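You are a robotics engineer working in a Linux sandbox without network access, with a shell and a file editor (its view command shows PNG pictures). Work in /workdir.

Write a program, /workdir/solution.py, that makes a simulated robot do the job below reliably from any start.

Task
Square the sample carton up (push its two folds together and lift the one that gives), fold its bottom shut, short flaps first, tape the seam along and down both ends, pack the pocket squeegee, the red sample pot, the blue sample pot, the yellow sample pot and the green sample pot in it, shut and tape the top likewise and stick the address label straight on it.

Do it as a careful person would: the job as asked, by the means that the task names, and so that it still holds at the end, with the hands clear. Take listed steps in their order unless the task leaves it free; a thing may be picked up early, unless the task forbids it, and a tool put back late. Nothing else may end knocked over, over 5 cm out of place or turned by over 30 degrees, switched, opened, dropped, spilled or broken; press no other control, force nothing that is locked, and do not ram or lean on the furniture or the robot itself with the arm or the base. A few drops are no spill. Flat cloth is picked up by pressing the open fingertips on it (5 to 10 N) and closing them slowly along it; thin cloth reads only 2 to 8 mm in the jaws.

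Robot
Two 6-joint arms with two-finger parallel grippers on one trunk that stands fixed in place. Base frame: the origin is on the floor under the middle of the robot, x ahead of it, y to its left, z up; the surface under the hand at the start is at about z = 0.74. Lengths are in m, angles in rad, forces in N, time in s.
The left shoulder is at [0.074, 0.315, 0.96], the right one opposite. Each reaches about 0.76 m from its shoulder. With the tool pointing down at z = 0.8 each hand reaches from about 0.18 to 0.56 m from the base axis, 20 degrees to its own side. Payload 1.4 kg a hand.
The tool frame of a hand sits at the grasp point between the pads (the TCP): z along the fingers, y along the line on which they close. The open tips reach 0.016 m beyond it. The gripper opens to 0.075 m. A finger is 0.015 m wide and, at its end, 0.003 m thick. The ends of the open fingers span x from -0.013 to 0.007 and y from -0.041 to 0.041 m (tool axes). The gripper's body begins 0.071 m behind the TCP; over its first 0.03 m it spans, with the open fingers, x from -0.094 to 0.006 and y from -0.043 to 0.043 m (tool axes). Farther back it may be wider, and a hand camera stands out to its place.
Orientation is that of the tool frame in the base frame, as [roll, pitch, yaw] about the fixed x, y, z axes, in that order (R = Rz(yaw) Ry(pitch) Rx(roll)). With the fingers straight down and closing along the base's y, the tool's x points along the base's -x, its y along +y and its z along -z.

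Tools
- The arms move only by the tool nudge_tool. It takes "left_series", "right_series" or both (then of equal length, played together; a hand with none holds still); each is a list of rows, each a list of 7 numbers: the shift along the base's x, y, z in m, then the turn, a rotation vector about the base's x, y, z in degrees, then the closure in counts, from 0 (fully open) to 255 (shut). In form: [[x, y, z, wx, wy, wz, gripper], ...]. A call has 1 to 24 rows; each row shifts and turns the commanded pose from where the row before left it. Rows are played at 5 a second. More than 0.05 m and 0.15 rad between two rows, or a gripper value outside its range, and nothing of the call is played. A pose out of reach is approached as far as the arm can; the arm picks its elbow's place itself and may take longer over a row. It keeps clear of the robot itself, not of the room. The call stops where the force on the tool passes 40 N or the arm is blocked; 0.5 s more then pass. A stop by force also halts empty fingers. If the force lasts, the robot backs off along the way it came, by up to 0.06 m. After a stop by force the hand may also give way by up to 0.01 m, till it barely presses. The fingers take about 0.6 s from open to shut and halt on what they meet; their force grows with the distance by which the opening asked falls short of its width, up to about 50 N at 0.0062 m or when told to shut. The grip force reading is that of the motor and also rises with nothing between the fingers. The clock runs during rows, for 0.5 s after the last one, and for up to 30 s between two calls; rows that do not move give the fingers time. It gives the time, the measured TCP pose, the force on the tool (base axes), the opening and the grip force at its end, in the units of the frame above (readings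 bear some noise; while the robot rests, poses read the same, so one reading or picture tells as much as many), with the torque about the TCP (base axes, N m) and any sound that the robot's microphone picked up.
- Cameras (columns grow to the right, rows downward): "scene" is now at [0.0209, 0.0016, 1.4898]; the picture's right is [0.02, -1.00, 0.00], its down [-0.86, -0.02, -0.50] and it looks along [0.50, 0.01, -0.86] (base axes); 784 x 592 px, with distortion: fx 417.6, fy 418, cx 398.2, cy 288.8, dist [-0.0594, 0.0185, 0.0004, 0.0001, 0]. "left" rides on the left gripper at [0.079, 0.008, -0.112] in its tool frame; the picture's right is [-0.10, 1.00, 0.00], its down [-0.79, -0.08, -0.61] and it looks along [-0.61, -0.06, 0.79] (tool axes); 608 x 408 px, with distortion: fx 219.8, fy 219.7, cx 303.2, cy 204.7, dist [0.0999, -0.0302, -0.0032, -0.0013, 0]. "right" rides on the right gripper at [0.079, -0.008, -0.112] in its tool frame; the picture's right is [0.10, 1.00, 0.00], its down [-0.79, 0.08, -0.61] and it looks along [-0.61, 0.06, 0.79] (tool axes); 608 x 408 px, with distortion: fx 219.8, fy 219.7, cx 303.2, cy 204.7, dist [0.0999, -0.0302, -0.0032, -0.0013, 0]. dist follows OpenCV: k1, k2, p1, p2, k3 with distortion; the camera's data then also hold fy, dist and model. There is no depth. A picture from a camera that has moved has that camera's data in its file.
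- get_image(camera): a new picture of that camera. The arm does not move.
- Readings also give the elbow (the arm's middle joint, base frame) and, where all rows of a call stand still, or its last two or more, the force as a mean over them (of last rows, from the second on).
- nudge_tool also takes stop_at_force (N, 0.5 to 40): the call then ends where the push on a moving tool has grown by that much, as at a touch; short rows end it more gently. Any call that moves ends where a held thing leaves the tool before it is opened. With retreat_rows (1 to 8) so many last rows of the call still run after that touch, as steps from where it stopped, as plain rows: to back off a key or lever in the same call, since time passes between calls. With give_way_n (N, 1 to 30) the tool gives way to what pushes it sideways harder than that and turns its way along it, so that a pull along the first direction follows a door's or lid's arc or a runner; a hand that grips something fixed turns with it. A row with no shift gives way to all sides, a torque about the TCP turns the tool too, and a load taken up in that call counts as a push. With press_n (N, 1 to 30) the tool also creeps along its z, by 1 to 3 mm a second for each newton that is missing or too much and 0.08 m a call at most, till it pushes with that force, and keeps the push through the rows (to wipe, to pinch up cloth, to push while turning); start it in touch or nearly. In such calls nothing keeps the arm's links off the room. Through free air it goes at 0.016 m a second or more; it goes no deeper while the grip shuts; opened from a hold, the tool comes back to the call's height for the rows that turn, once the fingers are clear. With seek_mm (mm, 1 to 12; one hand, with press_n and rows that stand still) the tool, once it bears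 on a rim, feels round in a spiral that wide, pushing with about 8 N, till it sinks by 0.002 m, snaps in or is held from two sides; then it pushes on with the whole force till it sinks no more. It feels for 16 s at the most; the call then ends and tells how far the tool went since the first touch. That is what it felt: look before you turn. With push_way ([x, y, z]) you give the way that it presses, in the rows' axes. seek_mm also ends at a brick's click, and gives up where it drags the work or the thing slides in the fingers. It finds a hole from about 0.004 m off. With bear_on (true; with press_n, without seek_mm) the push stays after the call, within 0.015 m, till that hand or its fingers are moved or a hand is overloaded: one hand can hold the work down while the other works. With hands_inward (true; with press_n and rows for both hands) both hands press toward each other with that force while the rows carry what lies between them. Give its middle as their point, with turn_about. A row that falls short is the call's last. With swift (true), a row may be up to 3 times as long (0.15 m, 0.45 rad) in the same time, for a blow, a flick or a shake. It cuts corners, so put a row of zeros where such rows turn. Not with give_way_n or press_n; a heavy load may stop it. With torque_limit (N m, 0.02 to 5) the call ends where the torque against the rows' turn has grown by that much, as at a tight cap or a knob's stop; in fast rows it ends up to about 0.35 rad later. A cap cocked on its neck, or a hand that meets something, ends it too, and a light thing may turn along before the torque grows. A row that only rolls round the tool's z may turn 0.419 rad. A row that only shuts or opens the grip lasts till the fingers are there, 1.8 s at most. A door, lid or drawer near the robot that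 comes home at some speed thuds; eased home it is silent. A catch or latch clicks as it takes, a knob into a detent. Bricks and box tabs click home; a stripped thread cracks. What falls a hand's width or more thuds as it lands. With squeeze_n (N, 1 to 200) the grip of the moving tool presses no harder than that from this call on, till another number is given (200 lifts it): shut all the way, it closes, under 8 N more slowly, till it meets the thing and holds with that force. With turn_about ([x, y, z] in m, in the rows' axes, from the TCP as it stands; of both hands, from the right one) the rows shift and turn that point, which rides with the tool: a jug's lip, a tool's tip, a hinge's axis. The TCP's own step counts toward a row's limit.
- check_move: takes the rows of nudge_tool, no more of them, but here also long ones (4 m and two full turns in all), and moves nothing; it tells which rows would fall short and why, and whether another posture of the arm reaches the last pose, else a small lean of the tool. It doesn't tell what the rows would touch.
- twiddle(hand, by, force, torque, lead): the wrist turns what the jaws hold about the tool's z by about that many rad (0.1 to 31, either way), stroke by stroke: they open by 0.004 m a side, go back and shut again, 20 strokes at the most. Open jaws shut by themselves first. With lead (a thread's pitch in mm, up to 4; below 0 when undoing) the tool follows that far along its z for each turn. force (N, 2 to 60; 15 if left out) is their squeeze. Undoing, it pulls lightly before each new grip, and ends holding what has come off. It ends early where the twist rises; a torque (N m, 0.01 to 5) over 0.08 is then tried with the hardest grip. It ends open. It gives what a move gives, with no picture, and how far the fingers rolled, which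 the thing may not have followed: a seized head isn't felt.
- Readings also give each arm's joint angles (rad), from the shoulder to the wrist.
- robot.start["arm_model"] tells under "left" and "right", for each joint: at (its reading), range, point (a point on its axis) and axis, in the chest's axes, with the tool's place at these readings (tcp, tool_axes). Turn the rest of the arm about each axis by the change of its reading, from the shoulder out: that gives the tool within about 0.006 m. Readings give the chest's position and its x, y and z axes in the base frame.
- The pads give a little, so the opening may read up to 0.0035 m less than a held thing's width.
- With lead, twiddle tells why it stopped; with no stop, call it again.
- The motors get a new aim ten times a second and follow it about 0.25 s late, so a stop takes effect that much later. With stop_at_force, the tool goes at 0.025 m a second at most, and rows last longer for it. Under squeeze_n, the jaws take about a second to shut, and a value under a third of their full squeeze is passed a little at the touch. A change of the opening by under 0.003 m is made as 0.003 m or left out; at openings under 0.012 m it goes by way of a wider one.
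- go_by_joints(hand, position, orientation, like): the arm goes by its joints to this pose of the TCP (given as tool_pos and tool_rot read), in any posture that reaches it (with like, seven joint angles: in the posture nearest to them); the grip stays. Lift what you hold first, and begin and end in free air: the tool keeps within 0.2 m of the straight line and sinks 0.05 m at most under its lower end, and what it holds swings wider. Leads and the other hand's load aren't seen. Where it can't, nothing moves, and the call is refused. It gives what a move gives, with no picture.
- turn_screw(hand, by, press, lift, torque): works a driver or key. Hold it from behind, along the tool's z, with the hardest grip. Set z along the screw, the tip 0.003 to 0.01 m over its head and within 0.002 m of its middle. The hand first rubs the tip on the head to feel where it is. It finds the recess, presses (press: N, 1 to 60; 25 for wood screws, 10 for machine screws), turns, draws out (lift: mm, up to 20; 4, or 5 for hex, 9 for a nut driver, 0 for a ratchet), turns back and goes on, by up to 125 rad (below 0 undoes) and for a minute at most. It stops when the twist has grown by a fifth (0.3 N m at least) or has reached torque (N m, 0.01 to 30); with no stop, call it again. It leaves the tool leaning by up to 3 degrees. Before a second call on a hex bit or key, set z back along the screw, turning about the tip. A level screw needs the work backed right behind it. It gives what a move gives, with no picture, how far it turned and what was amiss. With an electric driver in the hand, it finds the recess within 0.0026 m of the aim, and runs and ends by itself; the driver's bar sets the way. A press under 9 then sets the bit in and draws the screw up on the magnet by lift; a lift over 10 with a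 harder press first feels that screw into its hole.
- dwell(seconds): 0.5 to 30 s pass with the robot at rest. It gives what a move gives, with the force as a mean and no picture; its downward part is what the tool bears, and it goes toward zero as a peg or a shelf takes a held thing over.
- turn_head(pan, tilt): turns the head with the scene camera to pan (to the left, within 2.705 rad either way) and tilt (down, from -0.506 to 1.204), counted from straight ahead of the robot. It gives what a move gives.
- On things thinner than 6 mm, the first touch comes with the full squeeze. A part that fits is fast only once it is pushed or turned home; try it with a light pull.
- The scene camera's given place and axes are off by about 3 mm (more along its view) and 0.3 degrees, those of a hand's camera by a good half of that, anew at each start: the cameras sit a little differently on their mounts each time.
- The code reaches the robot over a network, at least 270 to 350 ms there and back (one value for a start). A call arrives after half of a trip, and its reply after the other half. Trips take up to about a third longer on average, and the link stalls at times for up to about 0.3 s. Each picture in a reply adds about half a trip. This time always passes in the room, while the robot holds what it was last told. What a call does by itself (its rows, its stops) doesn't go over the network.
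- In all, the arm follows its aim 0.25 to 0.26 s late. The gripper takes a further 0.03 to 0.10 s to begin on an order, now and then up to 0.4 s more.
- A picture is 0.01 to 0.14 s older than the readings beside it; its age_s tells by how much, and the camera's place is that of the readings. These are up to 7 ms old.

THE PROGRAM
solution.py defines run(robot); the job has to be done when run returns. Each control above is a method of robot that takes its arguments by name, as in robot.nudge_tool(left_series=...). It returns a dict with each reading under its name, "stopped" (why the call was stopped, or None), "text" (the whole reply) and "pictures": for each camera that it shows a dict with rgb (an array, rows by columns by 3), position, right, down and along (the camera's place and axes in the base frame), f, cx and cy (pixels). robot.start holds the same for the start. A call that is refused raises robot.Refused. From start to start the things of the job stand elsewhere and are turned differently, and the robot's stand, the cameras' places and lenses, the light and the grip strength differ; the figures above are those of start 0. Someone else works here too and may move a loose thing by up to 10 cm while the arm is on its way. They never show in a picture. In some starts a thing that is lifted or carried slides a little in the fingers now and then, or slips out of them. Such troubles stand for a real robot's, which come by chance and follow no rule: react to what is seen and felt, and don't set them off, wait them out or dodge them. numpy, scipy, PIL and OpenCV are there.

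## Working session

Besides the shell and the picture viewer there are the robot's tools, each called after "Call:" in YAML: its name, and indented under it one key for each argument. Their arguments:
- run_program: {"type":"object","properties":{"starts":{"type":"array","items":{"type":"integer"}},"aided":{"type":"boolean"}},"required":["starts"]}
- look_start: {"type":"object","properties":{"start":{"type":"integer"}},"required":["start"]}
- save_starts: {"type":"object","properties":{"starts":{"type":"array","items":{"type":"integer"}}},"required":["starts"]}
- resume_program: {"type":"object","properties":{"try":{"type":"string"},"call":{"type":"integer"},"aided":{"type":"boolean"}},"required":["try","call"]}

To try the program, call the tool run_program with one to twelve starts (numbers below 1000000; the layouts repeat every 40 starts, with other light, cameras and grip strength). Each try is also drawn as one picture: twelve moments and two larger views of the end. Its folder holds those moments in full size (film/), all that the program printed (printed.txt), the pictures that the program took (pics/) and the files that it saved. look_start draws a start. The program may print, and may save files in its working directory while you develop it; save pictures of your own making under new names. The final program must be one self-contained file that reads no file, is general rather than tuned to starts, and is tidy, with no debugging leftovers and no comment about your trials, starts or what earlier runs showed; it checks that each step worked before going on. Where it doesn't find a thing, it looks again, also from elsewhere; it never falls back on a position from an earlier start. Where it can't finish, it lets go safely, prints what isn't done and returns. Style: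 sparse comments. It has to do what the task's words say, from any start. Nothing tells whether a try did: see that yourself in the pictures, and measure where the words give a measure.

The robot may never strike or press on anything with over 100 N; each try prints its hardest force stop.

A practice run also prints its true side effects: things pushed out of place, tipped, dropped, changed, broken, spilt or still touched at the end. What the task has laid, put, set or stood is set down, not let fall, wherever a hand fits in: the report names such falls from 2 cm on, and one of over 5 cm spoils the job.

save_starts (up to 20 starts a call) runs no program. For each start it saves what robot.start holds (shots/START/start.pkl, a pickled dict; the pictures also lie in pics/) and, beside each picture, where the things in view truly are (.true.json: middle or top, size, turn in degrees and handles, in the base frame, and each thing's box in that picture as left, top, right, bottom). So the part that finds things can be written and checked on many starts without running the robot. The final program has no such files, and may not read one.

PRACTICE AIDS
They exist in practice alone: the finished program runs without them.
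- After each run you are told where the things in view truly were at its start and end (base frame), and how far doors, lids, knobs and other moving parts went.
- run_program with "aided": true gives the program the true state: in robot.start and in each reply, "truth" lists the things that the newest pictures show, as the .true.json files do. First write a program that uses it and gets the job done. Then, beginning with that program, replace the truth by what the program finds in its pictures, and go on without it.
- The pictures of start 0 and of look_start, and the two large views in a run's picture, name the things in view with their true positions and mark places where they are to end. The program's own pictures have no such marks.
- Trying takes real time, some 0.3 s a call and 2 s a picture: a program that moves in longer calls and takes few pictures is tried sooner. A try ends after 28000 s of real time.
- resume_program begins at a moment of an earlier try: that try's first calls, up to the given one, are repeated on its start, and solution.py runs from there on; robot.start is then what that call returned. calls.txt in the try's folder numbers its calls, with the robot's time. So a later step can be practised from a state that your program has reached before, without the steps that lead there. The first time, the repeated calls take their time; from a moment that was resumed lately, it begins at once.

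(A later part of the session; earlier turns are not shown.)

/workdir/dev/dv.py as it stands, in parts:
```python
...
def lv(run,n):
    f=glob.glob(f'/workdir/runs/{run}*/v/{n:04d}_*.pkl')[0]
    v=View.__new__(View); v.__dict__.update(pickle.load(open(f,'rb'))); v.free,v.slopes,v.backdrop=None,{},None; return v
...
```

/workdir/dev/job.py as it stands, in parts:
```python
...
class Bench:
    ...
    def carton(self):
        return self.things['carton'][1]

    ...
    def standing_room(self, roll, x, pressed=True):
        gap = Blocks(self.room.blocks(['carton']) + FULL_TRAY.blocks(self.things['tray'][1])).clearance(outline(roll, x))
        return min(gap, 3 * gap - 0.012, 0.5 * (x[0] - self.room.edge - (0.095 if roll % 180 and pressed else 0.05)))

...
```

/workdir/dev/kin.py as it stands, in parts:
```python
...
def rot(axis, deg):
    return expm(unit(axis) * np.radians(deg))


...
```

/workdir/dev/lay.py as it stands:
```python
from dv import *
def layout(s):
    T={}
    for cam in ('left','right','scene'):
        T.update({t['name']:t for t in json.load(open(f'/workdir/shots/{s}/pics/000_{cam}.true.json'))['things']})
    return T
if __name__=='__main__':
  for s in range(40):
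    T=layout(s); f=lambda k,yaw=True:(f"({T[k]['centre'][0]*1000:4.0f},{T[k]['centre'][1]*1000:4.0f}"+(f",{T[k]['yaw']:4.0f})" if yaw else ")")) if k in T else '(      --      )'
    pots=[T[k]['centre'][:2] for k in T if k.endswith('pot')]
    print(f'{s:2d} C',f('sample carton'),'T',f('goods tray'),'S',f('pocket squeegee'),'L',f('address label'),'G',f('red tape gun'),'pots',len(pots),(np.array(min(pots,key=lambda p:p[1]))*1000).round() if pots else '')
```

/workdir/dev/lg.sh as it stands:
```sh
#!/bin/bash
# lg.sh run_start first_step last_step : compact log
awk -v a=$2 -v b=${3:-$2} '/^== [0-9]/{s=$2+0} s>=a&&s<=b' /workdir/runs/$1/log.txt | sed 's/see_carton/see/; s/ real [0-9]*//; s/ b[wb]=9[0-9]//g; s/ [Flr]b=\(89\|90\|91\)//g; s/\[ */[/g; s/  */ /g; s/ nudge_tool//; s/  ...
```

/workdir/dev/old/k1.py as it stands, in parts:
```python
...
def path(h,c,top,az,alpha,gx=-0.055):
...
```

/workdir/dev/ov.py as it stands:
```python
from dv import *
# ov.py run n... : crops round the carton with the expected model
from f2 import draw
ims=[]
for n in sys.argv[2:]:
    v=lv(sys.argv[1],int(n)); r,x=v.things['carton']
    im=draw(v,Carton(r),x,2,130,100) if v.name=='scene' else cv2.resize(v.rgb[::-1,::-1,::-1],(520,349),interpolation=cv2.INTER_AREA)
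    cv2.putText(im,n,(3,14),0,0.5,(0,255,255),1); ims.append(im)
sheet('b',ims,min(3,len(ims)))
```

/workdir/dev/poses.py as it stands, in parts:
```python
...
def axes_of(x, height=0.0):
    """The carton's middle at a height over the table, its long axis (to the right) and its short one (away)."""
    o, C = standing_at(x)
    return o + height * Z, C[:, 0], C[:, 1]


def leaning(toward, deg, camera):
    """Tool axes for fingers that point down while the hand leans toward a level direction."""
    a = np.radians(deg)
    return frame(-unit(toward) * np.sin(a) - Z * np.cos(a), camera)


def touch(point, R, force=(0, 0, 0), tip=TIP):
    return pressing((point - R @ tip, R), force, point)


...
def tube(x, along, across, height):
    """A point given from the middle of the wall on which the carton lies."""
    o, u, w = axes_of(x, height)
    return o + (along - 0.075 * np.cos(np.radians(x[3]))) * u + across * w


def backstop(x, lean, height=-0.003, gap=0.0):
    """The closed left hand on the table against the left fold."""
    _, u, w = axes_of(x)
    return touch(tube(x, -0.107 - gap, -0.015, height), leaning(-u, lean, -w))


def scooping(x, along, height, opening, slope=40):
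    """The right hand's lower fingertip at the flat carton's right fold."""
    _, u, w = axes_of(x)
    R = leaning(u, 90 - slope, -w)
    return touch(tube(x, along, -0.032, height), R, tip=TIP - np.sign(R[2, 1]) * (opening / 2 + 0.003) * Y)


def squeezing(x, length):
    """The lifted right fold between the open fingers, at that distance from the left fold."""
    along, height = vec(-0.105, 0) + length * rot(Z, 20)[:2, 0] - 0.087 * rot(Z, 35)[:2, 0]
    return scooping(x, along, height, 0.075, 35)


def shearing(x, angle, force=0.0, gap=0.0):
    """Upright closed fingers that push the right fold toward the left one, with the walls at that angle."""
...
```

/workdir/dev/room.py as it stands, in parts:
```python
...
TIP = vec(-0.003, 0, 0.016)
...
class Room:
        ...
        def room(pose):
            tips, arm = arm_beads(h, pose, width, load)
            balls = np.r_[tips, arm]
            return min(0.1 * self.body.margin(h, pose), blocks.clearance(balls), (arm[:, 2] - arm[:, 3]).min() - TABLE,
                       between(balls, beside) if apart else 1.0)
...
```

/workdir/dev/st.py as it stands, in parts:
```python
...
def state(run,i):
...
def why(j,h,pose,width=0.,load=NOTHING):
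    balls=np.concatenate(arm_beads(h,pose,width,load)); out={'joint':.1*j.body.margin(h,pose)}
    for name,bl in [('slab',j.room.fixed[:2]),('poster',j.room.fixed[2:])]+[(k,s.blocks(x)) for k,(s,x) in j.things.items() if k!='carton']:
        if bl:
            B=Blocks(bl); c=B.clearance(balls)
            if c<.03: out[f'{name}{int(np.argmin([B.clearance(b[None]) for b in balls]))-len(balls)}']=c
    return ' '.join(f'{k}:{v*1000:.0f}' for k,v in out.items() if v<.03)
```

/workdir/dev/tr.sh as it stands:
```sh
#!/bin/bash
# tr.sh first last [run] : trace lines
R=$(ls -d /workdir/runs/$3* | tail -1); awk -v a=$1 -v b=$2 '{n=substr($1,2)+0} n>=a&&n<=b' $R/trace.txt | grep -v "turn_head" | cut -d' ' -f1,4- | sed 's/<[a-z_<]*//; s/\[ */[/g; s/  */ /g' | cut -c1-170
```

```bash
cd /workdir/dev; W=150 ./lg.sh 068_start13 0 1 | grep -v "stopped in" | head -50; ./tr.sh 97 100 068_start13; ./tr.sh 214 219 068_start13; ./tr.sh 67 69 068_start2
```

```text
== 0 look round call 0 t=0
 search red [468 247 0.0] err [-3 1 0.0]; blue [471 161 0.0] err [-2 1 0.0]; yellow [553 250 0.0] err [-3 1 0.0]; green [556 164 0.0] err [-2 1 0.0]; 
 search feeder [428 -464 -111.0] err [-2 2 -1.0]; gun [358 -623 -11.2] err [-2 10 -8.2]
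 #45 see [346 -164 -91.2 2.0 0 0 0 0] 1.06 | T [348 -165 746] -91.2 bw=178
 edge 0.212 poster [array([0.611, -0.136, 0.87 ])]
== 1 square the carton call 45 t=101
 #63 see [343 -184 -94.6 2.0 0 0 0 0] 0.96 | T [346 -186 746] -95.0 bw=178
 #78 see [342 -185 -95.2 2.0 0 0 0 0] 0.94 | T [344 -188 746] -95.7 bw=178
 #93 see [339 -186 -96.3 2.0 0 0 0 0] 0.91 | T [342 -188 746] -96.1 bw=178
 arranged [339 -186 -96.3] need -7 stand 23 clamp 25
 ** #100 TROUBLE an arm was stopped play<move<through<open_tube<square_up<attempt
 #106 see [337 -186 -96.4 3.4 0 0 0 0] 0.93 | T [342 -188 746] -96.1 bw=178
 #121 see [339 -186 -96.5 2.0 0 0 0 0] 0.91 | T [342 -188 746] -96.5 bw=178
 #136 see [338 -186 -96.3 2.0 0 0 0 0] 0.89 | T [340 -188 746] -96.1 bw=178
 #151 see [338 -188 -96.4 2.0 0 0 0 0] 0.89 | T [340 -190 746] -96.1 bw=178
 arranged [338 -188 -96.4] need -6 stand 21 clamp 24
 ** #158 TROUBLE an arm was stopped play<move<through<open_tube<square_up<attempt
 #164 see [336 -187 -96.5 3.5 0 0 0 0] 0.93 | T [340 -190 746] -96.1 bw=178
 #180 see [338 -188 -96.6 2.0 0 0 0 0] 0.89 | T [340 -190 746] -96.9 bw=178
 #195 see [338 -189 -96.8 2.0 0 0 0 0] 0.89 | T [340 -190 746] -96.9 bw=178
 #210 see [338 -189 -97.0 2.0 0 0 0 0] 0.89 | T [340 -190 746] -96.9 bw=178
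 arranged [338 -189 -97.0] need -4 stand 18 clamp 22
 #218 ['the right forearm leant on something, up to 8 N']
 #226 see [338 -182 -96.9 3.5 0 0 0 0] 0.91 | T [342 -184 746] -96.9 bw=178
 #242 see [340 -184 -96.9 2.0 0 0 0 0] 0.91 | T [342 -186 746] -96.9 bw=178
 #257 see [338 -185 -97.1 2.0 0 0 0 0] 0.89 | T [340 -187 746] -96.9 bw=178
 #273 see [338 -187 -96.7 2.0 0 0 0 0] 0.89 | T [340 -190 746] -96.5 bw=178
 arranged [338 -187 -96.7] need -5 stand 20 clamp 23
 ** #280 TROUBLE an arm was stopped play<move<through<open_tube<square_up<attempt
 #286 see [336 -187 -96.8 3.5 0 0 0 0] 0.93 | T [340 -190 746] -96.5 bw=178
 #301 see [338 -188 -96.8 2.0 0 0 0 0] 0.89 | T [341 -190 746] -96.9 bw=178
 #316 see [338 -188 -96.9 2.0 0 0 0 0] 0.89 | T [340 -190 746] -96.9 bw=178
 #331 see [337 -188 -97.1 2.0 0 0 0 0] 0.89 | T [340 -190 746] -97.3 bw=178
 arranged [337 -188 -97.1] need -2 stand 18 clamp 21
 #338 ['the right forearm leant on something, up to 8 N']
 #348 see [342 -183 -96.1 9.4 0 0 0 0] 0.88 | T [343 -184 758] -96.2 bw=170
 #372 see [349 -141 -96.9 66.7 0 0 0 0] 0.91 | T [352 -142 812] -97.5 bw=114 rw=66
 #395 look [353 -72 796] -97.6 bw=45 lw=135 rw=135
 #400 see [339 -142 -97.1 93.1 0 0 0 0] 0.98 | T [342 -144 818] 81.9 bw=87 rw=93
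 #408 look [340 -150 818] -98.1 lw=88
 #413 see [338 -145 -97.1 90.4 0 0 0 0] 0.97 | T [341 -147 818] 0.0 rw=90
#97 descend t=207 | l [344 13 774] lag [1 1 2] 0d F [-4 3 2] w0 | r [283 -381 808] lag [1 1 26] 2d F [-7 0 16] w29 
#98 descend t=208 | l [342 14 771] lag [-1 1 -1] 0d F [2 -1 0] w0 | r [284 -382 807] lag [2 0 25] 2d F [-7 -3 18] w29 
#99 descend t=209 | l [342 13 771] lag [0 0 -1] 0d F [-1 2 0] w0 | r [284 -382 805] lag [2 0 23] 2d F [-10 -2 26] w28 
#100 open_tube t=211 | l [341 11 756] lag [-1 6 5] 1d F [2 -1 1] w0 | r [285 -378 813] lag [-1 -31 53] 3d F [-1 -1 3] w30 
#214 descend t=447 | l [343 7 776] lag [0 -3 4] 1d F [-3 1 3] w0 | r [277 -383 784] lag [-1 0 2] 0d F [-2 2 2] w30 
#215 descend t=448 | l [343 11 770] lag [-1 1 -2] 0d F [-1 0 0] w0 | r [277 -382 783] lag [-2 1 1] 1d F [-3 1 3] w30 
#216 descend t=449 | l [343 11 770] lag [-1 1 -1] 0d F [-1 2 0] w0 | r [277 -382 783] lag [-2 1 1] 1d F [-3 1 1] w30 
#217 open_tube t=452 | l [342 7 755] lag [0 5 4] 1d F [-2 4 4] w0 | r [287 -361 762] lag [4 -12 2] 2d F [-1 -7 5] w30 
#218 open_tube t=454 | l [342 7 755] lag [0 5 4] 1d F [-2 3 3] w0 | r [291 -352 785] lag [7 -8 -9] 3d F [0 -2 0] w30 
#219 open_tube t=458 | l [342 7 755] lag [0 5 4] 1d F [-2 3 4] w0 | r [297 -273 854] lag [5 -3 -5] 1d F [0 -2 -1] w74 
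#67 begin t=148 
#68 begin t=151 | l [455 72 855] lag [2 1 3] 1d F [7 -2 0] w0 | r [348 -315 862] lag [-1 -2 0] 1d F [0 0 1] w30 
```

```bash
cd /workdir/dev; cat room.py; cat st.py p1.py; ./tr.sh 69 71 068_start2; grep -n "^#6[89]\|^#70" ../runs/068_start2/trace.txt | cut -c1-200
```

```text
def beads(a, b, radius, count):
    return np.c_[np.linspace(a, b, count), np.full(count, radius)]


def finger_beads():
    z = np.linspace(0.0145, -0.068, 9)
    thick = np.interp(z, (-0.05, -0.012, 0.016), (0.022, 0.006, 0.003))
    back = np.interp(z, (-0.068, -0.038, -0.009, 0.016), (-0.075, -0.056, -0.033, -0.013))
    return np.concatenate([beads((0.007 - t / 2, t / 2, z), (x + t / 2, t / 2, z), t / 2, 4) for z, t, x in zip(z, thick, back)])


FINGER = finger_beads()
PALM = np.concatenate([beads((-0.009, y, -0.086), (-0.079, y, -0.086), 0.016, 4) for y in (-0.028, 0, 0.028)] + [
    beads((-0.044, 0, -0.115), (-0.044, 0, -0.166), 0.032, 3), beads((-0.01, 0, -0.135), (0.07, 0, -0.122), 0.007, 6), [(0.083, 0, -0.117, 0.019)]])
FOREARM = np.c_[np.linspace((0, 0, 0.01), (0.225, 0, 0.06), 8), (0.066, 0.07, 0.07, 0.068, 0.062, 0.054, 0.046, 0.04)]
NOTHING = np.zeros((0, 4))
TIP = vec(-0.003, 0, 0.016)


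def carried(balls, p, R):
    return np.c_[p + balls[:, :3] @ R.T, balls[:, 3]]


def arm_beads(h, pose, width=0.0, load=NOTHING):
    """Balls (x, y, z, radius) that cover the load and the fingers, and those that cover the rest of the arm."""
    finger = FINGER + vec(0, width / 2, 0, 0)
    q = ik(h, *pose[:2])[0]
    _, _, P, axes = chain(h, q)
    wrist = P[4] + np.outer((0, 0.5, 0, 0), P[3] - P[4]) + np.outer((0, 0, 0.037, 0.075), SIDE[h] * axes[4])
    links = np.r_[np.c_[np.r_[wrist, P[1] + np.outer((0.55, 0.75), P[2] - P[1])], np.full(6, 0.04)],
                  carried(FOREARM, P[2], _rz(-SIDE[h] * q[0]) @ _ry(q[1] + q[2] - PI / 2))]
    return carried(np.r_[load, finger, finger * vec(1, -1, 1, 1)], *pose[:2]), np.r_[carried(PALM, *pose[:2]), links]


class Blocks:
    """Boxes (middle, axes, half sizes, rounding about their z) to keep clear of."""

    def __init__(self, blocks):
        self.middle, self.R, self.half, self.rounding = map(np.array, zip(*blocks))

    def clearance(self, balls):
        d, r = abs((balls[:, :3] - self.middle[:, None]) @ self.R) - self.half[:, None], self.rounding[:, None]

        def outside(a, b):
            return np.hypot(np.maximum(a, 0), np.maximum(b, 0)) + np.minimum(np.maximum(a, b), 0)
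        return (outside(outside(d[..., 0] + r, d[..., 1] + r) - r, d[..., 2]) - balls[:, 3]).min()


def between(a, b):
    return (cdist(a[:, :3], b[:, :3]) - a[:, None, 3] - b[None, :, 3]).min()


def standing_at(x):
    return vec(x[0], x[1], TABLE), rot(Z, x[2])


class Room:
    """What stands where, and how the arms get about in between."""

    def __init__(self, body):
        self.body, self.things, self.known, self.edge = body, {}, {}, 0.0
        self.held = {h: NOTHING for h in SIDE}
        self.fixed = [(vec(0.02, 0, 0.77), np.eye(3), vec(0.148, 0.43, 0.102), 0.0), (vec(0, 0, 1.2), np.eye(3), vec(0.05, 0.05, 0.32), 0.05)]
        self.trunk = Blocks(self.fixed)

    def add_poster(self, ends):
        u = unit(vec(*ends[1] - ends[0], 0))
        R = frame(rot(u, 15) @ Z, u)
        self.fixed.append((vec(*ends.mean(0), TABLE) + R @ vec(0, -0.02, 0.14), R, vec(max(np.linalg.norm(ends[1] - ends[0]) / 2, 0.21), 0.02, 0.145), 0.0))

    def solids(self, skip=()):
        for name, (shape, x) in self.things.items():
            if self.known.get(name, (None,))[0] is not x:
                self.known[name] = x, shape.blocks(x)
        return [block for name in self.things if name not in skip for block in self.known[name][1]]

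    def blocks(self, skip=()):
        return self.fixed + self.solids(skip)

    def judge(self, h, skip=(), width=0.0, load=NOTHING, more=(), apart=False):
        """A function that tells how much room, in m, a pose leaves; 0.1 rad to a joint's limit counts as 0.01 m."""
        blocks = Blocks(self.blocks(skip) + list(more))
        other = OTHER[h]
        beside = np.concatenate(arm_beads(other, self.body.pose(other), self.body.width(other), self.held[other]))

        def room(pose):
            tips, arm = arm_beads(h, pose, width, load)
            balls = np.r_[tips, arm]
            return min(0.1 * self.body.margin(h, pose), blocks.clearance(balls), (arm[:, 2] - arm[:, 3]).min() - TABLE,
                       between(balls, beside) if apart else 1.0)
        return room

    def spare(self, stations, widths=(0.0, 0.0), loads=(NOTHING, NOTHING)):
        """The least room that the left and the right hand have, beside the carton, at these stations."""
        blocks, least = Blocks(self.blocks(['carton'])), 1.0
        for station in stations:
            arms = []
            for h, pose in station.items():
                tips, arm = arm_beads(h, pose, widths[h == 'right'], loads[h == 'right'])
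                arms.append(np.r_[tips, arm])
                least = min(least, 0.1 * self.body.margin(h, pose), blocks.clearance(arms[-1]), (arm[:, 2] - arm[:, 3]).min() - TABLE)
                if len(pose) > 2 and self.trunk.clearance(arm) < 0.02 + 0.004 * np.linalg.norm(pose[2][:3]):
                    least = min(least, self.trunk.clearance(arm_beads(h, self.body.command(h, pose))[1]) + 0.008)
            if len(arms) == 2:
                least = min(least, between(*arms) + 0.004)
        return least

    def route(self, h, goal):
        """Poses through free air to the goal, straight in the joints or by a detour."""
        cal, width = self.body.cal[h], max(self.body.width(h), self.body.opening(h))
        room = self.judge(h, width=width, load=self.held[h], apart=True, more=[(vec(0.6, 0, TABLE - 0.1), np.eye(3), vec(1, 1, 0.1), 0.0)])
        ends = self.body.aim(h), goal
        q0, q1 = (np.clip(cal.joints(*pose[:2])[0], Q_MIN + 0.07, Q_MAX - 0.07) for pose in ends)
        tight = [room(pose) for pose in ends]
        rng, detours = np.random.default_rng(0), []
        for _ in range(150):
            shares = np.sort(rng.uniform(0, 1, rng.integers(1, 3))).round(rng.integers(0, 2))
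            raised = vec(0, -0.25, -0.1, 0.1, 0, 0) + vec(0.25, 0.2, 0.25, 0.35, 0.25, 0.2) * rng.normal(size=(len(shares), 6))
            detours.append([q0, *np.clip(q0 + shares[:, None] * (q1 - q0) + raised * rng.uniform(0.3, 1.5), Q_MIN + vec(0.25, 0.25, 0.6, 0.25, 0.25, 0.25), Q_MAX - 0.25), q1])
        best = -1.0, None
        for way in [[q0, q1]] + sorted(detours, key=lambda w: np.linalg.norm(np.diff(w, axis=0), axis=1).sum()):
            stations = np.concatenate([np.linspace(a, b, int(abs(b - a).max() / 0.085) + 2)[1:] for a, b in zip(way, way[1:])])
            worst = 1.0
            for q in rng.permutation(stations):
                need = min(0.015, *(t + 0.02 * np.linalg.norm(q - e) for t, e in zip(tight, (q0, q1))))
                worst = min(worst, room(cal.true(*chain(h, q)[:2])) - need)
                if worst < best[0]:
                    break
            if worst > best[0]:
                best = worst, stations
            if worst > -0.003:
                break
        return [cal.true(*chain(h, q)[:2]) for q in best[1][:-1]] + [goal], best[0]

    def travel(self, **goals):
        """Takes the hands through free air, together if their ways stay apart."""
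        self.body.relax(*goals)
        for h in self.body.astray & set(goals):
            self.body.anchor(h)
        ways = {h: self.route(h, goal) for h, goal in goals.items()}
        if len(ways) == 2:
            n = max(len(way) for way, _ in ways.values())
            even = {h: way + way[-1:] * (n - len(way)) for h, (way, _) in ways.items()}
            gaps = [between(*(np.concatenate(arm_beads(h, even[h][k], self.body.width(h), self.held[h])) for h in SIDE)) for k in range(n)]
            if min(gaps) > min(0.03, gaps[0] - 0.003, gaps[-1] - 0.003) and min(spare for _, spare in ways.values()) > -0.01:
                return self.body.move(**even, step=0.049, turn=0.148)
            for h in sorted(ways, key=lambda h: -ways[h][1]):
                self.travel(**{h: goals[h]})
        else:
            self.body.move(**{h: way for h, (way, _) in ways.items()}, step=0.049, turn=0.148)


def climb(worth, start, scale, rounds=150, enough=np.inf):
    """The numbers near start that are worth the most."""
    rng, best = np.random.default_rng(0), vec(*start)
    most = worth(best)
    for size in np.geomspace(1.0, 0.06, rounds):
        if most > enough:
            break
        trial = best + size * vec(*scale) * rng.normal(size=len(best)) * (rng.random(len(best)) < 0.75)
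        value = worth(trial)
        if value > most:
            best, most = trial, value
    return best


def eased(room, pose, pivot, shift=0.0, enough=0.012):
    """The pose, turned about a point of the tool and shifted sideways as little as gives it enough room."""
    point = pose[0] + pose[1] @ pivot

    def bent(d):
        R = expm(0.15 * d[:3]) @ pose[1]
        return point + shift * vec(d[3], d[4], 0) - R @ pivot, R
    return bent(climb(lambda d: min(room(bent(d)), enough) - 0.0006 * np.linalg.norm(d), np.zeros(5), np.ones(5), 130, enough - 1e-4))


def way_up(room, pose, height, pivot=TIP, step=0.028):
    """Poses that lead up from this one, bent as far as the reach and the things around ask."""
    way, count = [pose[:2]], int(np.ceil(height / step))
    for k in range(count):
        way.append(eased(room, shifted(way[-1], height / count * Z), pivot, 0.005, min(0.014, room(pose) + 0.003 * (k + 1))))
    return way
from p1 import *
def state(run,i):
    j=Job(FakeRobot()); b=j.body
    d,cal,n,truth,more,things,room=pickle.load(open(glob.glob(f'/workdir/runs/{run}*/state_{i}.pkl')[0],'rb'))
    bd=more.pop('backdrops'); j.__dict__.update(more)
    for p in bd: v=View.__new__(View); v.__dict__.update(bd[p]); j.backdrops[p]=v
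    j.room.edge=room['edge']; j.room.fixed=j.room.fixed[:2]+room['fixed'][2:]
    b.cal={h:Calibration(h,x) for h,x in cal.items()}
    j.things.update({k:(SHAPES[k] if r is None else Carton(r),x) for k,(r,x) in things.items()}); j.truth=truth
    return j
def why(j,h,pose,width=0.,load=NOTHING):
    balls=np.concatenate(arm_beads(h,pose,width,load)); out={'joint':.1*j.body.margin(h,pose)}
    for name,bl in [('slab',j.room.fixed[:2]),('poster',j.room.fixed[2:])]+[(k,s.blocks(x)) for k,(s,x) in j.things.items() if k!='carton']:
        if bl:
            B=Blocks(bl); c=B.clearance(balls)
            if c<.03: out[f'{name}{int(np.argmin([B.clearance(b[None]) for b in balls]))-len(balls)}']=c
    return ' '.join(f'{k}:{v*1000:.0f}' for k,v in out.items() if v<.03)
from dv import *
from lay import layout
F4=pickle.load(open('f4.pkl','rb'))
class FakeRobot:
    Refused=Exception
    start={f'{h}_{k}':v for h in SIDE for k,v in (('tool_pos',PARK[h][0]),('tool_rot',Rotation.from_matrix(PARK[h][1]).as_euler('xyz')),('gripper_width',0.))}
def world(s):
    T=layout(s); j=Job(FakeRobot()); X_=lambda k:vec(*T[k]['centre'][:2],T[k]['yaw'])
    po,e,fl=F4[s]; q=X_('pocket squeegee'); L=X_('address label')
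    j.things['squeegee']=SQUEEGEE,q; j.things['feeder']=BERTH,L
    j.things['tray']=RIM,vec(*q[:2]+.078*rot(Z,q[2]-3)[:2,1],q[2]-3)
    for c in POTS:
        if c+' sample pot' in T: j.things[c]=POT,X_(c+' sample pot')
    j.things['gun']=GUN,X_('red tape gun') if 'red tape gun' in T else vec(L[0]-.1,L[1]-.165,5); j.gun_home=j.things['gun'][1]
    c=X_('sample carton') if 'sample carton' in T else fl[0]*(1,1,57.3)
    j.things['carton']=Carton(0),flat_carton(c/(1,1,57.3)); j.room.edge=e
    if po is None or po[1,1]-po[0,1]<.39: x=e+.41 if e>.22 else min(L[0]+.1,.6); po=np.array([[x,c[1]-.29],[x,c[1]+.13]])
    j.room.add_poster(po); j.foot=po.mean(0)
    return j
if __name__=='__main__':
  for s in map(int,sys.argv[1:]) if sys.argv[1:] else range(40):
    j=world(s); out=f'{s:2d} e{j.room.edge*1000:.0f} p{j.foot[0]*1000:.0f}'; t0=time.time()
    j.carry=j.slide=lambda spot:j.expect(spot)
    def stage(tag,need,usual):
        global out
        j.arrange(need,usual,tag!="pk"); x=j.carton
        out+=f' |{tag} {x[0]*1000:.0f},{x[1]*1000:.0f},{x[2]:.0f}:{min(need(x),j.standing_room(j.roll,x,tag!="pk"),j.clamp_pitch(j.roll,x)[0] if x[3]>45 else 1)*1000:.0f}'
    stage('sq',j.squaring_room,(.38,-.12,-95))
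    j.expect((.41,-.06,-90),90,90); stage('tp',j.taping_room,TAPING)
    j.expect((.41,-.06,-90),270,90); stage('pk',j.packing_room,(.38,-.025,-76)); stage('tp',j.taping_room,TAPING)
    j.expect(short=90,long=90); j.grip_for_label=j.label_grip(j.things['feeder'][1]); stage('lb',j.labelling_room,(.41,-.06,-90))
    print(out,f'{j.grip_for_label[0]*1000:.0f}',j.grip_for_label[1:],f'{time.time()-t0:.0f}s',flush=True)
#70 descend t=154 | l [455 72 776] lag [2 1 4] 1d F [-1 0 0] w0 | r [347 -314 784] lag [-1 0 2] 1d F [0 -1 0] w30 
#71 descend t=155 | l [453 72 771] lag [0 1 -1] 0d F [2 -1 1] w0 | r [346 -313 781] lag [-2 1 -2] 0d F [-1 1 1] w30 
44:#68 nudge_tool play descend<begin<open_tube t=147 | l [374 131 772] lag [0 0 0] 0d F [0 0 1] w0 | r [ 290 -260  782] lag [0 0 0] 0d F [-1  2  2] w30 
45:#69 nudge_tool play open_tube<square_up<attempt t=150 | l [374 126 753] lag [1 4 2] 0d F [-1  0  1] w0 | r [ 302 -238  765] lag [  6 -13   5] 2d F [1 0 0] w30 
46:#70 nudge_tool play let_go<attempt t=151 | l [374 126 753] lag [0 0 0] 0d F [0 1 0] w0 | r [ 302 -238  765] lag [0 0 0] 0d F [0 0 1] w30 
577:#680 nudge_tool play fold_long<attempt t=1582 
578:#681 nudge_tool play take<carry<arrange t=1586 
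579:#682 nudge_tool play begin<take<carry t=1590 | l [384 120 890] lag [ 1 -1  5] 1d F [2 1 0] w0 | r [ 378 -155  884] lag [2 0 0] 0d F [ 3 -2  1] w0 
580:#684 nudge_tool play descend<begin<take t=1592 | l [386 121 811] lag [3 0 6] 1d F [-2  0  2] w0 | r [ 378 -155  804] lag [2 0 1] 0d F [0 0 1] w0 
581:#685 nudge_tool play descend<begin<take t=1593 | l [382 121 804] lag [-1  0 -1] 0d F [0 0 2] w0 | r [ 376 -155  804] lag [0 0 0] 0d F [1 0 0] w0 
582:#686 nudge_tool play take<carry<arrange t=1596 | l [383 100 804] lag [0 0 0] 1d F [-1 10  1] w0 | r [ 373 -134  804] lag [-3  1  1] 1d F [  0 -10   0] w0 
583:#687 nudge_tool play carry<arrange<begin t=1601 | l [331 -21 822] lag [5 1 0] 1d F [-5 11  0] w0 | r [ 460 -215  814] lag [ 0  1 -8] 1d F [-2 -7 -2] w0 
584:#688 nudge_tool play put<carry<arrange t=1605 | l [310  -4 802] lag [-3  0 -3] 1d F [ 4 -2 -3] w0 | r [ 470 -234  802] lag [-2  0 -1] 1d F [-2  1 -1] w0 
585:#689 nudge_tool play rise<finish<put t=1607 | l [312  -3 886] lag [-1  2  1] 1d F [ 0  1 -4] w0 | r [ 470 -232  881] lag [ 0  1 -3] 0d F [ 6 -1  1] w0 
586:#690 nudge_tool play park<finish<put t=1612 
587:#692 nudge_tool play station<begin<fold_far t=1615 
588:#693 nudge_tool play begin<fold_far<fold_long t=1619 | l [ 574  234 1001] lag [ 62 326  32] 50d F [-6 -1 -2] w0 | r [ 423 -235  928] lag [-1 -1  1] 0d F [-2  0 -1] w48 
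589:#694 nudge_tool play begin<fold_far<fold_long t=1622 | l [515 -92 973] lag [3 1 3] 0d F [-7  4 -1] w0 | r [ 423 -235  928] lag [-1 -1  1] 0d F [-1  1 -2] w48 
590:#696 nudge_tool play descend<begin<fold_far t=1624 | l [514 -93 906] lag [2 0 7] 1d F [2 0 2] w0 | r [ 423 -236  860] lag [ 0 -2  3] 0d F [ 0 -1  2] w48 
591:#697 nudge_tool play descend<begin<fold_far t=1625 | l [512 -92 898] lag [ 0  0 -1] 1d F [-5  2  1] w0 | r [ 424 -235  856] lag [ 0  0 -1] 0d F [ 0 -1  1] w48 
592:#698 nudge_tool play fold_far<fold_long<attempt t=1627 | l [512 -92 898] lag [ 0  0 -1] 1d F [-2  1  1] w0 | r [ 424 -234  837] lag [0 1 1] 0d F [ 1 -1  4] w49 
593:#699 nudge_tool play fold_far<fold_long<attempt t=1629 | l [512 -92 898] lag [ 0  0 -1] 1d F [-2  2  1] w0 | r [ 424 -235  830] lag [ 0 -1 -7] 1d F [ 4 -1  7] w49 
594:#700 nudge_tool play fold_far<fold_long<attempt t=1630 | l [512 -92 898] lag [ 0  0 -1] 1d F [-3  1  0] w0 | r [ 418 -234  818] lag [ -6   1 -18] 2d F [2 2 9] w49 
595:#701 nudge_tool play crease<fold_far<fold_long t=1632 | l [ 501 -100  898] lag [-1  1 -6] 1d F [ 3 -1  0] w0 | r [ 418 -233  817] lag [ -6   1 -19] 1d F [-1  1 11] w49 
596:#702 nudge_tool play crease<fold_far<fold_long t=1634 | l [ 488 -105  899] lag [-8  0 -5] 2d F [ 6 -1  0] w0 | r [ 418 -232  818] lag [ -5   3 -19] 1d F [-2 -2 11] w49 
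597:#703 nudge_tool play crease<fold_far<fold_long t=1635 | l [ 484 -108  898] lag [-7  0 -6] 2d F [4 2 1] w0 | r [ 418 -231  818] lag [ -5   4 -19] 1d F [-5 -2 11] w49 
598:#704 nudge_tool play crease<fold_far<fold_long t=1636 | l [ 482 -111  898] lag [-4  1 -6] 1d F [ 3  4 -1] w0 | r [ 418 -231  818] lag [ -5   4 -19] 1d F [-3 -2 12] w49 
599:#705 nudge_tool play crease<fold_far<fold_long t=1637 | l [ 480 -113  899] lag [ 1  4 -4] 1d F [10 -1  2] w0 | r [ 418 -231  818] lag [ -5   4 -19] 1d F [-6 -2 11] w49 
600:#706 nudge_tool play crease<fold_far<fold_long t=1639 | l [ 479 -116  897] lag [ 6  6 -4] 1d F [4 4 2] w0 | r [ 418 -231  818] lag [ -5   4 -19] 1d F [-5 -1 12] w49 
601:#707 nudge_tool play crease<fold_far<fold_long t=1640 | l [ 468 -123  894] lag [ 2  2 -4] 1d F [6 3 5] w0 | r [ 418 -231  818] lag [ -5   4 -19] 1d F [-3 -2 12] w49 
602:#708 nudge_tool play crease<fold_far<fold_long t=1641 | l [ 461 -127  891] lag [ 2  3 -4] 1d F [4 4 3] w0 | r [ 418 -231  818] lag [ -5   4 -19] 1d F [-4 -1 12] w49 
603:#709 nudge_tool play crease<fold_far<fold_long t=1642 | l [ 455 -132  887] lag [ 2  3 -2] 1d F [7 0 5] w0 | r [ 418 -232  818] lag [ -5   2 -19] 1d F [ 0 -1 11] w49 
```

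```bash
cd /workdir/runs; for r in 067_start* 068_start{5,2,33,1,12,25}; do echo -n "$r "; grep "play open_tube" $r/trace.txt | head -2 | sed 's/.*| r//; s/\[ */[/g; s/  */ /g' | tr '\n' ' '; grep -c "play open_tube" $r/trace.txt; done; cd ../dev; cat > /tmp/a.py <<'EOF'
from st import *
j=state('068_start13',1)
print(j.room.edge, {k:v[1].round(3) for k,v in j.things.items() if k in('tray','feeder','gun')})
for spot in ((.338,-.188,-96.5),(.345,-.165,-91),(.33,-.13,-110),(.35,-.2,-80),(.33,-.16,-105)):
    x=np.r_[spot,j.carton[3:]]
    print(spot, 'stand',round(j.standing_room(0,x)*1000),'| scoop',why(j,'right',scooping(x,.275,0,.03),.03),'| sq',why(j,'right',squeezing(x,.37),.075),'| back',why(j,'left',backstop(x,48,0,.01)),'| sh',why(j,'right',shearing(x,15,5,.01)))
EOF
PYTHONPATH=. python3 /tmp/a.py; python3 - <<'EOF'
import sys; sys.path.insert(0,'/workdir/dev')
from dv import *
v=lv('068_start13',93); cv2.imwrite('/workdir/pics/b.png',v.rgb[130:480,180:740,::-1])
EOF
```

```text
067_start16  [340 -293 765] lag [4 -10 5] 2d F [0 -6 7] w30   [336 -282 787] lag [0 -4 -7] 1d F [1 -3 -2] w30  12
067_start2  [294 -236 764] lag [7 -7 4] 1d F [-1 -7 5] w30   [290 -228 789] lag [2 -4 -5] 1d F [0 -2 -3] w30  8
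067_start5  [369 -302 769] lag [7 -16 9] 2d F [-4 -10 13] w30   [364 -289 786] lag [1 -7 -8] 2d F [0 -2 -2] w30  21
067_start8  [389 -389 767] lag [5 -15 7] 2d F [1 -3 -1] w30   [388 -379 785] lag [3 -9 -9] 2d F [2 -4 -2] w30  21
068_start5  [364 -300 767] lag [6 -13 7] 2d F [1 -8 5] w30   [358 -286 788] lag [0 -4 -6] 1d F [4 -4 -4] w30  10
068_start2  [302 -238 765] lag [6 -13 5] 2d F [1 0 0] w30   [302 -232 765] lag [7 -8 5] 2d F [-1 -6 7] w30  10
068_start33  [314 -103 766] lag [5 -2 6] 1d F [0 -11 12] w30   [307 -97 790] lag [-1 -2 -4] 1d F [0 -1 -3] w30  9
068_start1  [303 -228 765] lag [4 -9 5] 1d F [-1 -5 5] w30   [300 -217 792] lag [0 -3 -2] 1d F [2 -1 -2] w30  21
068_start12  [320 -270 763] lag [5 -9 3] 1d F [1 -7 4] w30   [316 -261 786] lag [1 -5 -8] 1d F [0 -2 -2] w30  10
068_start25  [361 -285 763] lag [6 -6 3] 1d F [2 -7 2] w30   [360 -278 790] lag [3 -3 -4] 1d F [2 -2 -2] w30  10Traceback (most recent call last):
  File "/tmp/a.py", line 1, in <module>
    from st import *
  File "/workdir/dev/st.py", line 1, in <module>
    from p1 import *
  File "/workdir/dev/p1.py", line 1, in <module>
    from dv import *
  File "/workdir/dev/dv.py", line 2, in <module>
    for _f in ('kin','cam','arms','see','find','room','poses','job','pack'): exec(open(f'/workdir/dev/{_f}.py').read())
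                                                                             ~~~~^^^^^^^^^^^^^^^^^^^^^^^^^^^^^^^^^^^^^^
  File "<string>", line 3, in <module>
ModuleNotFoundError: No module named 'cv2'
```

View /workdir/pics/b.png

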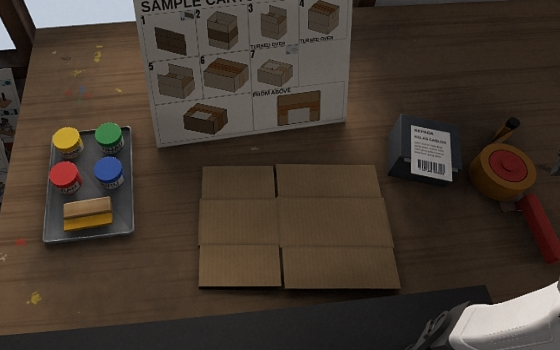

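```bash
cd /workdir/dev; cat > r <<'EOF'
#!/bin/bash
cd /workdir/dev; PYTHONPATH=/workdir/dev:$PYTHONPATH python3 "$@"
EOF
chmod +x r; ./r /tmp/a.py; grep "search feeder" ../runs/068_start*/log.txt | grep gun | sed 's/.*start//; s/.log.txt//' | cut -c1-120;  for r in 067_start5 067_start8 068_start1; do W=100 ./lg.sh $r 1 | head -12; done
```

```text
0.2120000000000001 {'tray': array([  0.469,   0.203, -88.641]), 'feeder': array([   0.428,   -0.464, -111.039]), 'gun': array([  0.358,  -0.623, -11.218])}
(0.338, -0.188, -96.5) stand 20 | scoop slab-15:20 feeder-29:-6 gun-11:2 | sq  | back tray-28:23 | sh slab-15:24 feeder-33:19
(0.345, -0.165, -91) stand 41 | scoop feeder-11:-24 gun-11:14 | sq  | back blue-25:30 squeegee-26:26 tray-26:19 | sh feeder-41:19
(0.33, -0.13, -110) stand -69 | scoop slab-15:-52 | sq  | back blue-26:-7 squeegee-28:11 tray-84:14 | sh slab-15:-5
(0.35, -0.2, -80) stand 23 | scoop joint:16 feeder-37:-39 gun-11:15 | sq joint:21 | back slab-15:13 tray-25:26 | sh feeder-47:-8
(0.33, -0.16, -105) stand -35 | scoop slab-15:-39 feeder-11:28 | sq  | back blue-25:18 squeegee-28:27 tray-28:19 | sh slab-15:-4
1:  search feeder [531 -300 -90.8] err [-3 0 -0.8]; gun [400 -464 23.7] err [-2 0 1.7]
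12:  search feeder [491 -397 -86.5] err [-2 1 -0.5]; gun [400 -569 11.8] err [-1 2 1.8]
13:  search feeder [428 -464 -111.0] err [-2 2 -1.0]; gun [358 -623 -11.2] err [-2 10 -8.2]
2:  search feeder [445 -340 -94.3] err [-1 -1 -0.3]; gun [371 -499 6.8] err [-2 0 0.8]
25:  search feeder [533 -448 -89.9] err [-1 2 0.1]; gun [414 -603 11.2] err [-0 3 2.2]
33:  search feeder [450 -273 -88.1] err [-1 1 -1.1]; gun [365 -464 -7.2] err [-1 2 0.8]
5:  search feeder [601 -332 -90.0] err [-1 2 -1.0]; gun [503 -516 13.1] err [0 3 2.1]
== 1 square the carton call 46 t=109
 #68 see [408 -116 -86.9 2.0 0 0 0 0] 1.06 | T bw=178
 #85 see [400 -121 -90.9 2.0 0 0 0 0] 1.06 | T bw=178
 arranged [400 -121 -90.9] need 11 stand 32 clamp 79
 #106 see [417 -108 -86.3 1.5 0 0 0 0] 0.77 | T bw=176
 #124 see [392 -119 -94.6 2.0 0 0 0 0] 1.06 | T bw=178
 arranged [392 -119 -94.6] need 29 stand 29 clamp 65
 #142 see [395 -113 -94.3 13.0 0 0 0 0] 0.74 | T bw=167
 #166 see [396 -69 -95.0 65.3 0 0 0 0] 0.81 | T [400 -71 812] -94.6 bw=114
 #190 look [408 14 796] -95.7 bw=45 lw=135 rw=135
 #195 see [389 -66 -94.6 92.1 0 0 0 0] 0.86 | T rw=93
 #205 look lw=89
== 1 square the carton call 45 t=90
 #68 see [416 -208 -88.6 2.0 0 0 0 0] 1.04 | T [416 -209 746] -88.9 bw=178
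 arranged [416 -208 -88.6] need 9 stand 23 clamp 68
 #89 see [431 -195 -83.9 4.2 0 0 0 0] 0.83 | T [434 -194 748] -83.9 bw=176
 #105 see [404 -208 -91.1 2.0 0 0 0 0] 1.05 | T [405 -209 746] -91.5 bw=178
 arranged [404 -208 -91.1] need 10 stand 18 clamp 68
 #123 see [408 -204 -90.0 11.7 0 0 0 0] 0.81 | T [411 -205 758] -90.0 bw=169
 #146 see [410 -162 -90.5 66.0 0 0 0 0] 0.84 | T [412 -162 812] -90.9 bw=114
 #169 look [414 -93 796] -91.6 bw=45 lw=135 rw=135
 #174 see [402 -161 -90.6 93.0 0 0 0 0] 0.86 | T [404 -162 818] 81.9 bw=87 rw=93
 #183 look [403 -168 818] -90.0 lw=88
 #188 see [402 -163 -90.7 90.3 0 0 0 0] 0.83 | T [403 -164 818] 90.0 bw=89 rw=91
== 1 square the carton call 47 t=104
 #66 see [358 -60 -98.5 2.0 0 0 0 0] 1.02 | T 
 arranged [358 -60 -98.5] need 11 stand 37 clamp 17
 #87 see [353 -54 -101.5 0.7 0 0 0 0] 0.85 | T 
 #105 see [357 -69 -97.5 2.0 0 0 0 0] 1.02 | T bw=178
 arranged [357 -69 -97.5] need 15 stand 35 clamp 19
 #123 see [354 -58 -98.8 11.9 0 0 0 0] 0.83 | T bw=168
 #146 see [361 -17 -100.1 65.0 0 0 0 0] 0.87 | T 
 #170 look [380 62 796] -100.3 bw=45 lw=135 rw=135
 #175 see [353 -18 -100.2 93.3 0 0 0 0] 0.90 | T rw=93
 #186 look lw=86
 #191 see [352 -23 -100.1 88.9 0 0 0 0] 0.91 | T rw=88
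```

```bash
cd /workdir/dev; ./tr.sh 73 86 068_start1 | cut -c1-130; ./tr.sh 94 103 067_start5 | cut -c1-130; cat > /tmp/a.py <<'EOF'
from st import *
j=state('068_start13',1)
def scoop(x, along, height, opening, slope=40, turn=0):
    _, u, w = axes_of(x)
    R = rot(Z,turn) @ leaning(u, 90 - slope, -w)
    return touch(tube(x, along, -0.032, height), R, tip=TIP - np.sign(R[2, 1]) * (opening / 2 + 0.003) * Y)
for spot in ((.338,-.188,-96.5),(.345,-.165,-94),(.335,-.16,-97)):
    x=np.r_[spot,j.carton[3:]]
    print(spot, 'stand',round(j.standing_room(0,x)*1000),'| back',why(j,'left',backstop(x,48,0,.01)))
    for sl,t in ((40,0),(50,0),(56,0),(40,-6),(46,-6)): print('   ',sl,t,why(j,'right',scoop(x,.275,0,.03,sl,t),.03))
EOF
./r /tmp/a.py
```

```text
#73 slide t=157 | l [339 -72 764] lag [2 5 -1] 1d F [0 3 6] w0 | r [308 -287 766] lag [-2 0 -2] 0d F [2 -2 2] w0 
#74 slide t=159 | l [341 -70 766] lag [2 1 1] 1d F [-2 3 1] w0 | r [308 -287 766] lag [0 0 0] 0d F [1 0 -2] w0 
#75 rise t=160 | l [338 -70 831] lag [0 2 -3] 1d F [2 -3 -3] w0 | r [306 -286 835] lag [-2 1 -1] 0d F [0 0 -1] w0 
#76 park t=165 
#77 park t=169 
#79 slide t=172 
#80 begin t=177 | l [346 -78 861] lag [-2 -1 1] 0d F [-1 1 1] w0 | r [328 -287 861] lag [-1 1 -1] 0d F [2 0 0] w0 
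#82 descend t=180 | l [347 -78 784] lag [-1 -2 3] 0d F [-1 2 2] w0 | r [328 -285 783] lag [0 2 1] 1d F [0 -1 3] w0 
#83 descend t=181 | l [347 -77 781] lag [0 -1 1] 0d F [1 -2 1] w0 | r [326 -287 782] lag [-2 0 0] 0d F [-1 0 0] w0 
#84 descend t=182 | l [347 -77 781] lag [-1 -1 1] 0d F [0 -1 1] w0 | r [328 -288 781] lag [-1 0 -1] 0d F [-3 0 1] w0 
#85 slide t=184 | l [342 -70 764] lag [-6 6 -1] 1d F [-1 0 6] w0 | r [320 -289 765] lag [-9 -1 -2] 2d F [-3 0 7] w0 
#86 slide t=186 | l [339 -71 764] lag [2 5 -1] 1d F [3 0 2] w0 | r [312 -287 766] lag [3 -1 -2] 0d F [3 1 1] w0 
#94 open_tube t=203 | l [388 85 755] lag [3 16 4] 2d F [0 9 9] w0 | r [380 -252 837] lag [16 -45 -22] 12d F [0 -17 1] w75 
#95 open_tube t=205 | l [388 92 755] lag [3 23 4] 4d F [0 12 9] w0 | r [386 -244 835] lag [22 -51 -19] 13d F [1 -18 3] w75 
#96 open_tube t=206 | l [388 95 755] lag [4 26 4] 4d F [-1 12 9] w0 | r [388 -241 826] lag [24 -58 -25] 15d F [0 -19 4] w75 
#97 open_tube t=208 | l [388 98 755] lag [3 28 4] 5d F [-1 12 11] w0 | r [392 -239 821] lag [28 -65 -26] 17d F [0 -20 3] w75 
#98 open_tube t=210 | l [388 98 755] lag [3 29 4] 5d F [-1 12 12] w0 | r [394 -238 812] lag [30 -73 -31] 20d F [0 -23 4] w75 
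#99 open_tube t=211 | l [388 98 755] lag [3 29 4] 5d F [-1 12 12] w0 | r [396 -236 803] lag [32 -81 -37] 22d F [-1 -24 2] w75 
#100 open_tube t=213 | l [389 99 755] lag [4 30 4] 5d F [0 12 11] w0 | r [400 -234 794] lag [35 -89 -43] 25d F [1 -25 3] w75 
#101 open_tube t=215 | l [389 101 755] lag [4 32 4] 6d F [-1 14 14] w0 | r [403 -231 786] lag [38 -94 -47] 27d F [0 -25 1] w75 
#102 open_tube t=220 | l [389 100 755] lag [4 31 4] 6d F [-1 10 10] w0 | r [400 -327 783] lag [-2 3 -3] 1d F [0 0 -2] w75 
#103 open_tube t=221 | l [384 79 761] lag [-1 2 2] 1d F [0 2 1] w0 | r [400 -328 782] lag [-2 3 -4] 1d F [1 0 -1] w75 
(0.338, -0.188, -96.5) stand 20 | back tray-28:23
    40 0 slab-15:20 feeder-29:-6 gun-11:2
    50 0 slab-15:7 feeder-33:-7
    56 0 slab-15:5 feeder-33:-5
    40 -6 slab-15:7 feeder-29:-1 gun-11:7
    46 -6 slab-15:-0 feeder-33:-2 gun-11:28
(0.345, -0.165, -94) stand 37 | back blue-25:21 squeegee-27:28 tray-27:19
    40 0 slab-15:23 feeder-11:-18 gun-11:14
    50 0 slab-15:21 feeder-33:-17
    56 0 slab-15:22 feeder-33:-14
    40 -6 slab-15:12 feeder-29:-10 gun-11:15
    46 -6 slab-15:14 feeder-33:-11
(0.335, -0.16, -97) stand 18 | back blue-25:17 squeegee-27:24 tray-26:19
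    40 0 slab-15:-4 feeder-11:-10 gun-11:23
    50 0 slab-15:-2 feeder-11:6
    56 0 slab-15:-1 feeder-33:10
    40 -6 slab-15:-12 feeder-11:3 gun-11:27
    46 -6 slab-15:-10 feeder-11:7
```

```bash
cd /workdir/runs; for r in 068_start12 068_start25 068_start1; do echo $r; grep "play open_tube" $r/trace.txt | sed -n '3,10p' | sed 's/.*| l//; s/\[ */[/g; s/  */ /g; s/ w[0-9]*//g' ; done; grep -n "start 1[^0-9]" /dev/null; cd ../dev; python3 ov.py 068_start1 87 123
```

```text
068_start12
 [357 95 755] lag [1 2 5] 0d F [-2 2 4] | r [321 -184 854] lag [1 -2 -5] 1d F [1 -2 -1] 
 [357 95 756] lag [1 3 5] 0d F [-2 2 5] | r [324 -181 847] lag [3 -13 -7] 3d F [0 -9 2] 
 [357 95 755] lag [1 3 5] 0d F [-1 4 4] | r [325 -183 837] lag [3 -24 -14] 6d F [-1 -14 3] 
 [357 95 755] lag [1 3 5] 0d F [-1 4 7] | r [326 -183 829] lag [4 -34 -18] 9d F [-1 -20 5] 
 [357 98 755] lag [2 6 5] 0d F [0 6 6] | r [327 -182 820] lag [4 -42 -23] 12d F [-2 -23 6] 
 [358 102 756] lag [3 9 5] 1d F [-1 5 6] | r [328 -158 826] lag [5 -27 -14] 7d F [-3 -15 4] 
 [359 100 756] lag [3 8 5] 1d F [-1 4 4] | r [318 -255 824] lag [-3 2 -2] 1d F [1 1 -1] 
 [359 101 756] lag [3 1 -3] 1d F [2 0 -1] | r [318 -255 824] lag [-3 3 -2] 1d F [-1 1 -1] 
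068_start25
 [452 69 754] lag [1 5 3] 0d F [0 1 3] | r [375 -204 855] lag [1 -2 -4] 1d F [-2 0 1] 
 [452 69 754] lag [1 5 3] 0d F [-1 2 2] | r [379 -194 852] lag [2 -5 -2] 1d F [0 -4 1] 
 [453 69 754] lag [1 6 3] 0d F [0 3 2] | r [380 -194 846] lag [2 -15 -5] 3d F [-2 -10 2] 
 [453 71 754] lag [1 8 3] 1d F [0 4 4] | r [383 -193 840] lag [3 -23 -7] 5d F [-4 -14 5] 
 [455 75 754] lag [3 12 3] 1d F [0 4 5] | r [386 -191 834] lag [3 -30 -10] 7d F [-4 -15 5] 
 [455 78 754] lag [4 14 3] 1d F [-2 5 3] | r [387 -173 826] lag [2 -21 -14] 7d F [-2 -8 2] 
 [455 78 754] lag [4 14 3] 1d F [-2 4 4] | r [366 -270 823] lag [1 1 -3] 0d F [-2 2 -2] 
 [455 76 755] lag [1 5 -4] 1d F [0 1 1] | r [366 -270 823] lag [1 1 -3] 1d F [0 0 -1] 
068_start1
 [369 133 754] lag [0 3 4] 0d F [-1 1 2] | r [309 -143 857] lag [-1 -2 -2] 1d F [1 -1 -1] 
 [369 134 754] lag [1 4 3] 0d F [-1 3 4] | r [310 -137 851] lag [-2 -11 -3] 3d F [-2 -10 3] 
 [369 137 755] lag [1 7 4] 1d F [0 4 4] | r [308 -135 842] lag [-6 -18 -9] 5d F [-2 -13 3] 
 [370 141 754] lag [2 10 4] 1d F [0 6 6] | r [307 -133 834] lag [-8 -25 -13] 7d F [-4 -17 5] 
 [372 146 755] lag [4 15 4] 2d F [0 8 7] | r [307 -128 826] lag [-10 -30 -17] 9d F [-3 -19 6] 
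 [373 151 755] lag [5 21 4] 3d F [0 9 8] | r [306 -125 815] lag [-12 -35 -25] 11d F [-5 -22 4] 
 [374 155 755] lag [6 25 4] 4d F [1 10 9] | r [305 -121 808] lag [-15 -41 -29] 13d F [-5 -22 6] 
 [375 158 755] lag [7 28 4] 5d F [1 11 9] | r [304 -119 800] lag [-17 -48 -34] 14d F [-6 -26 6] 
```

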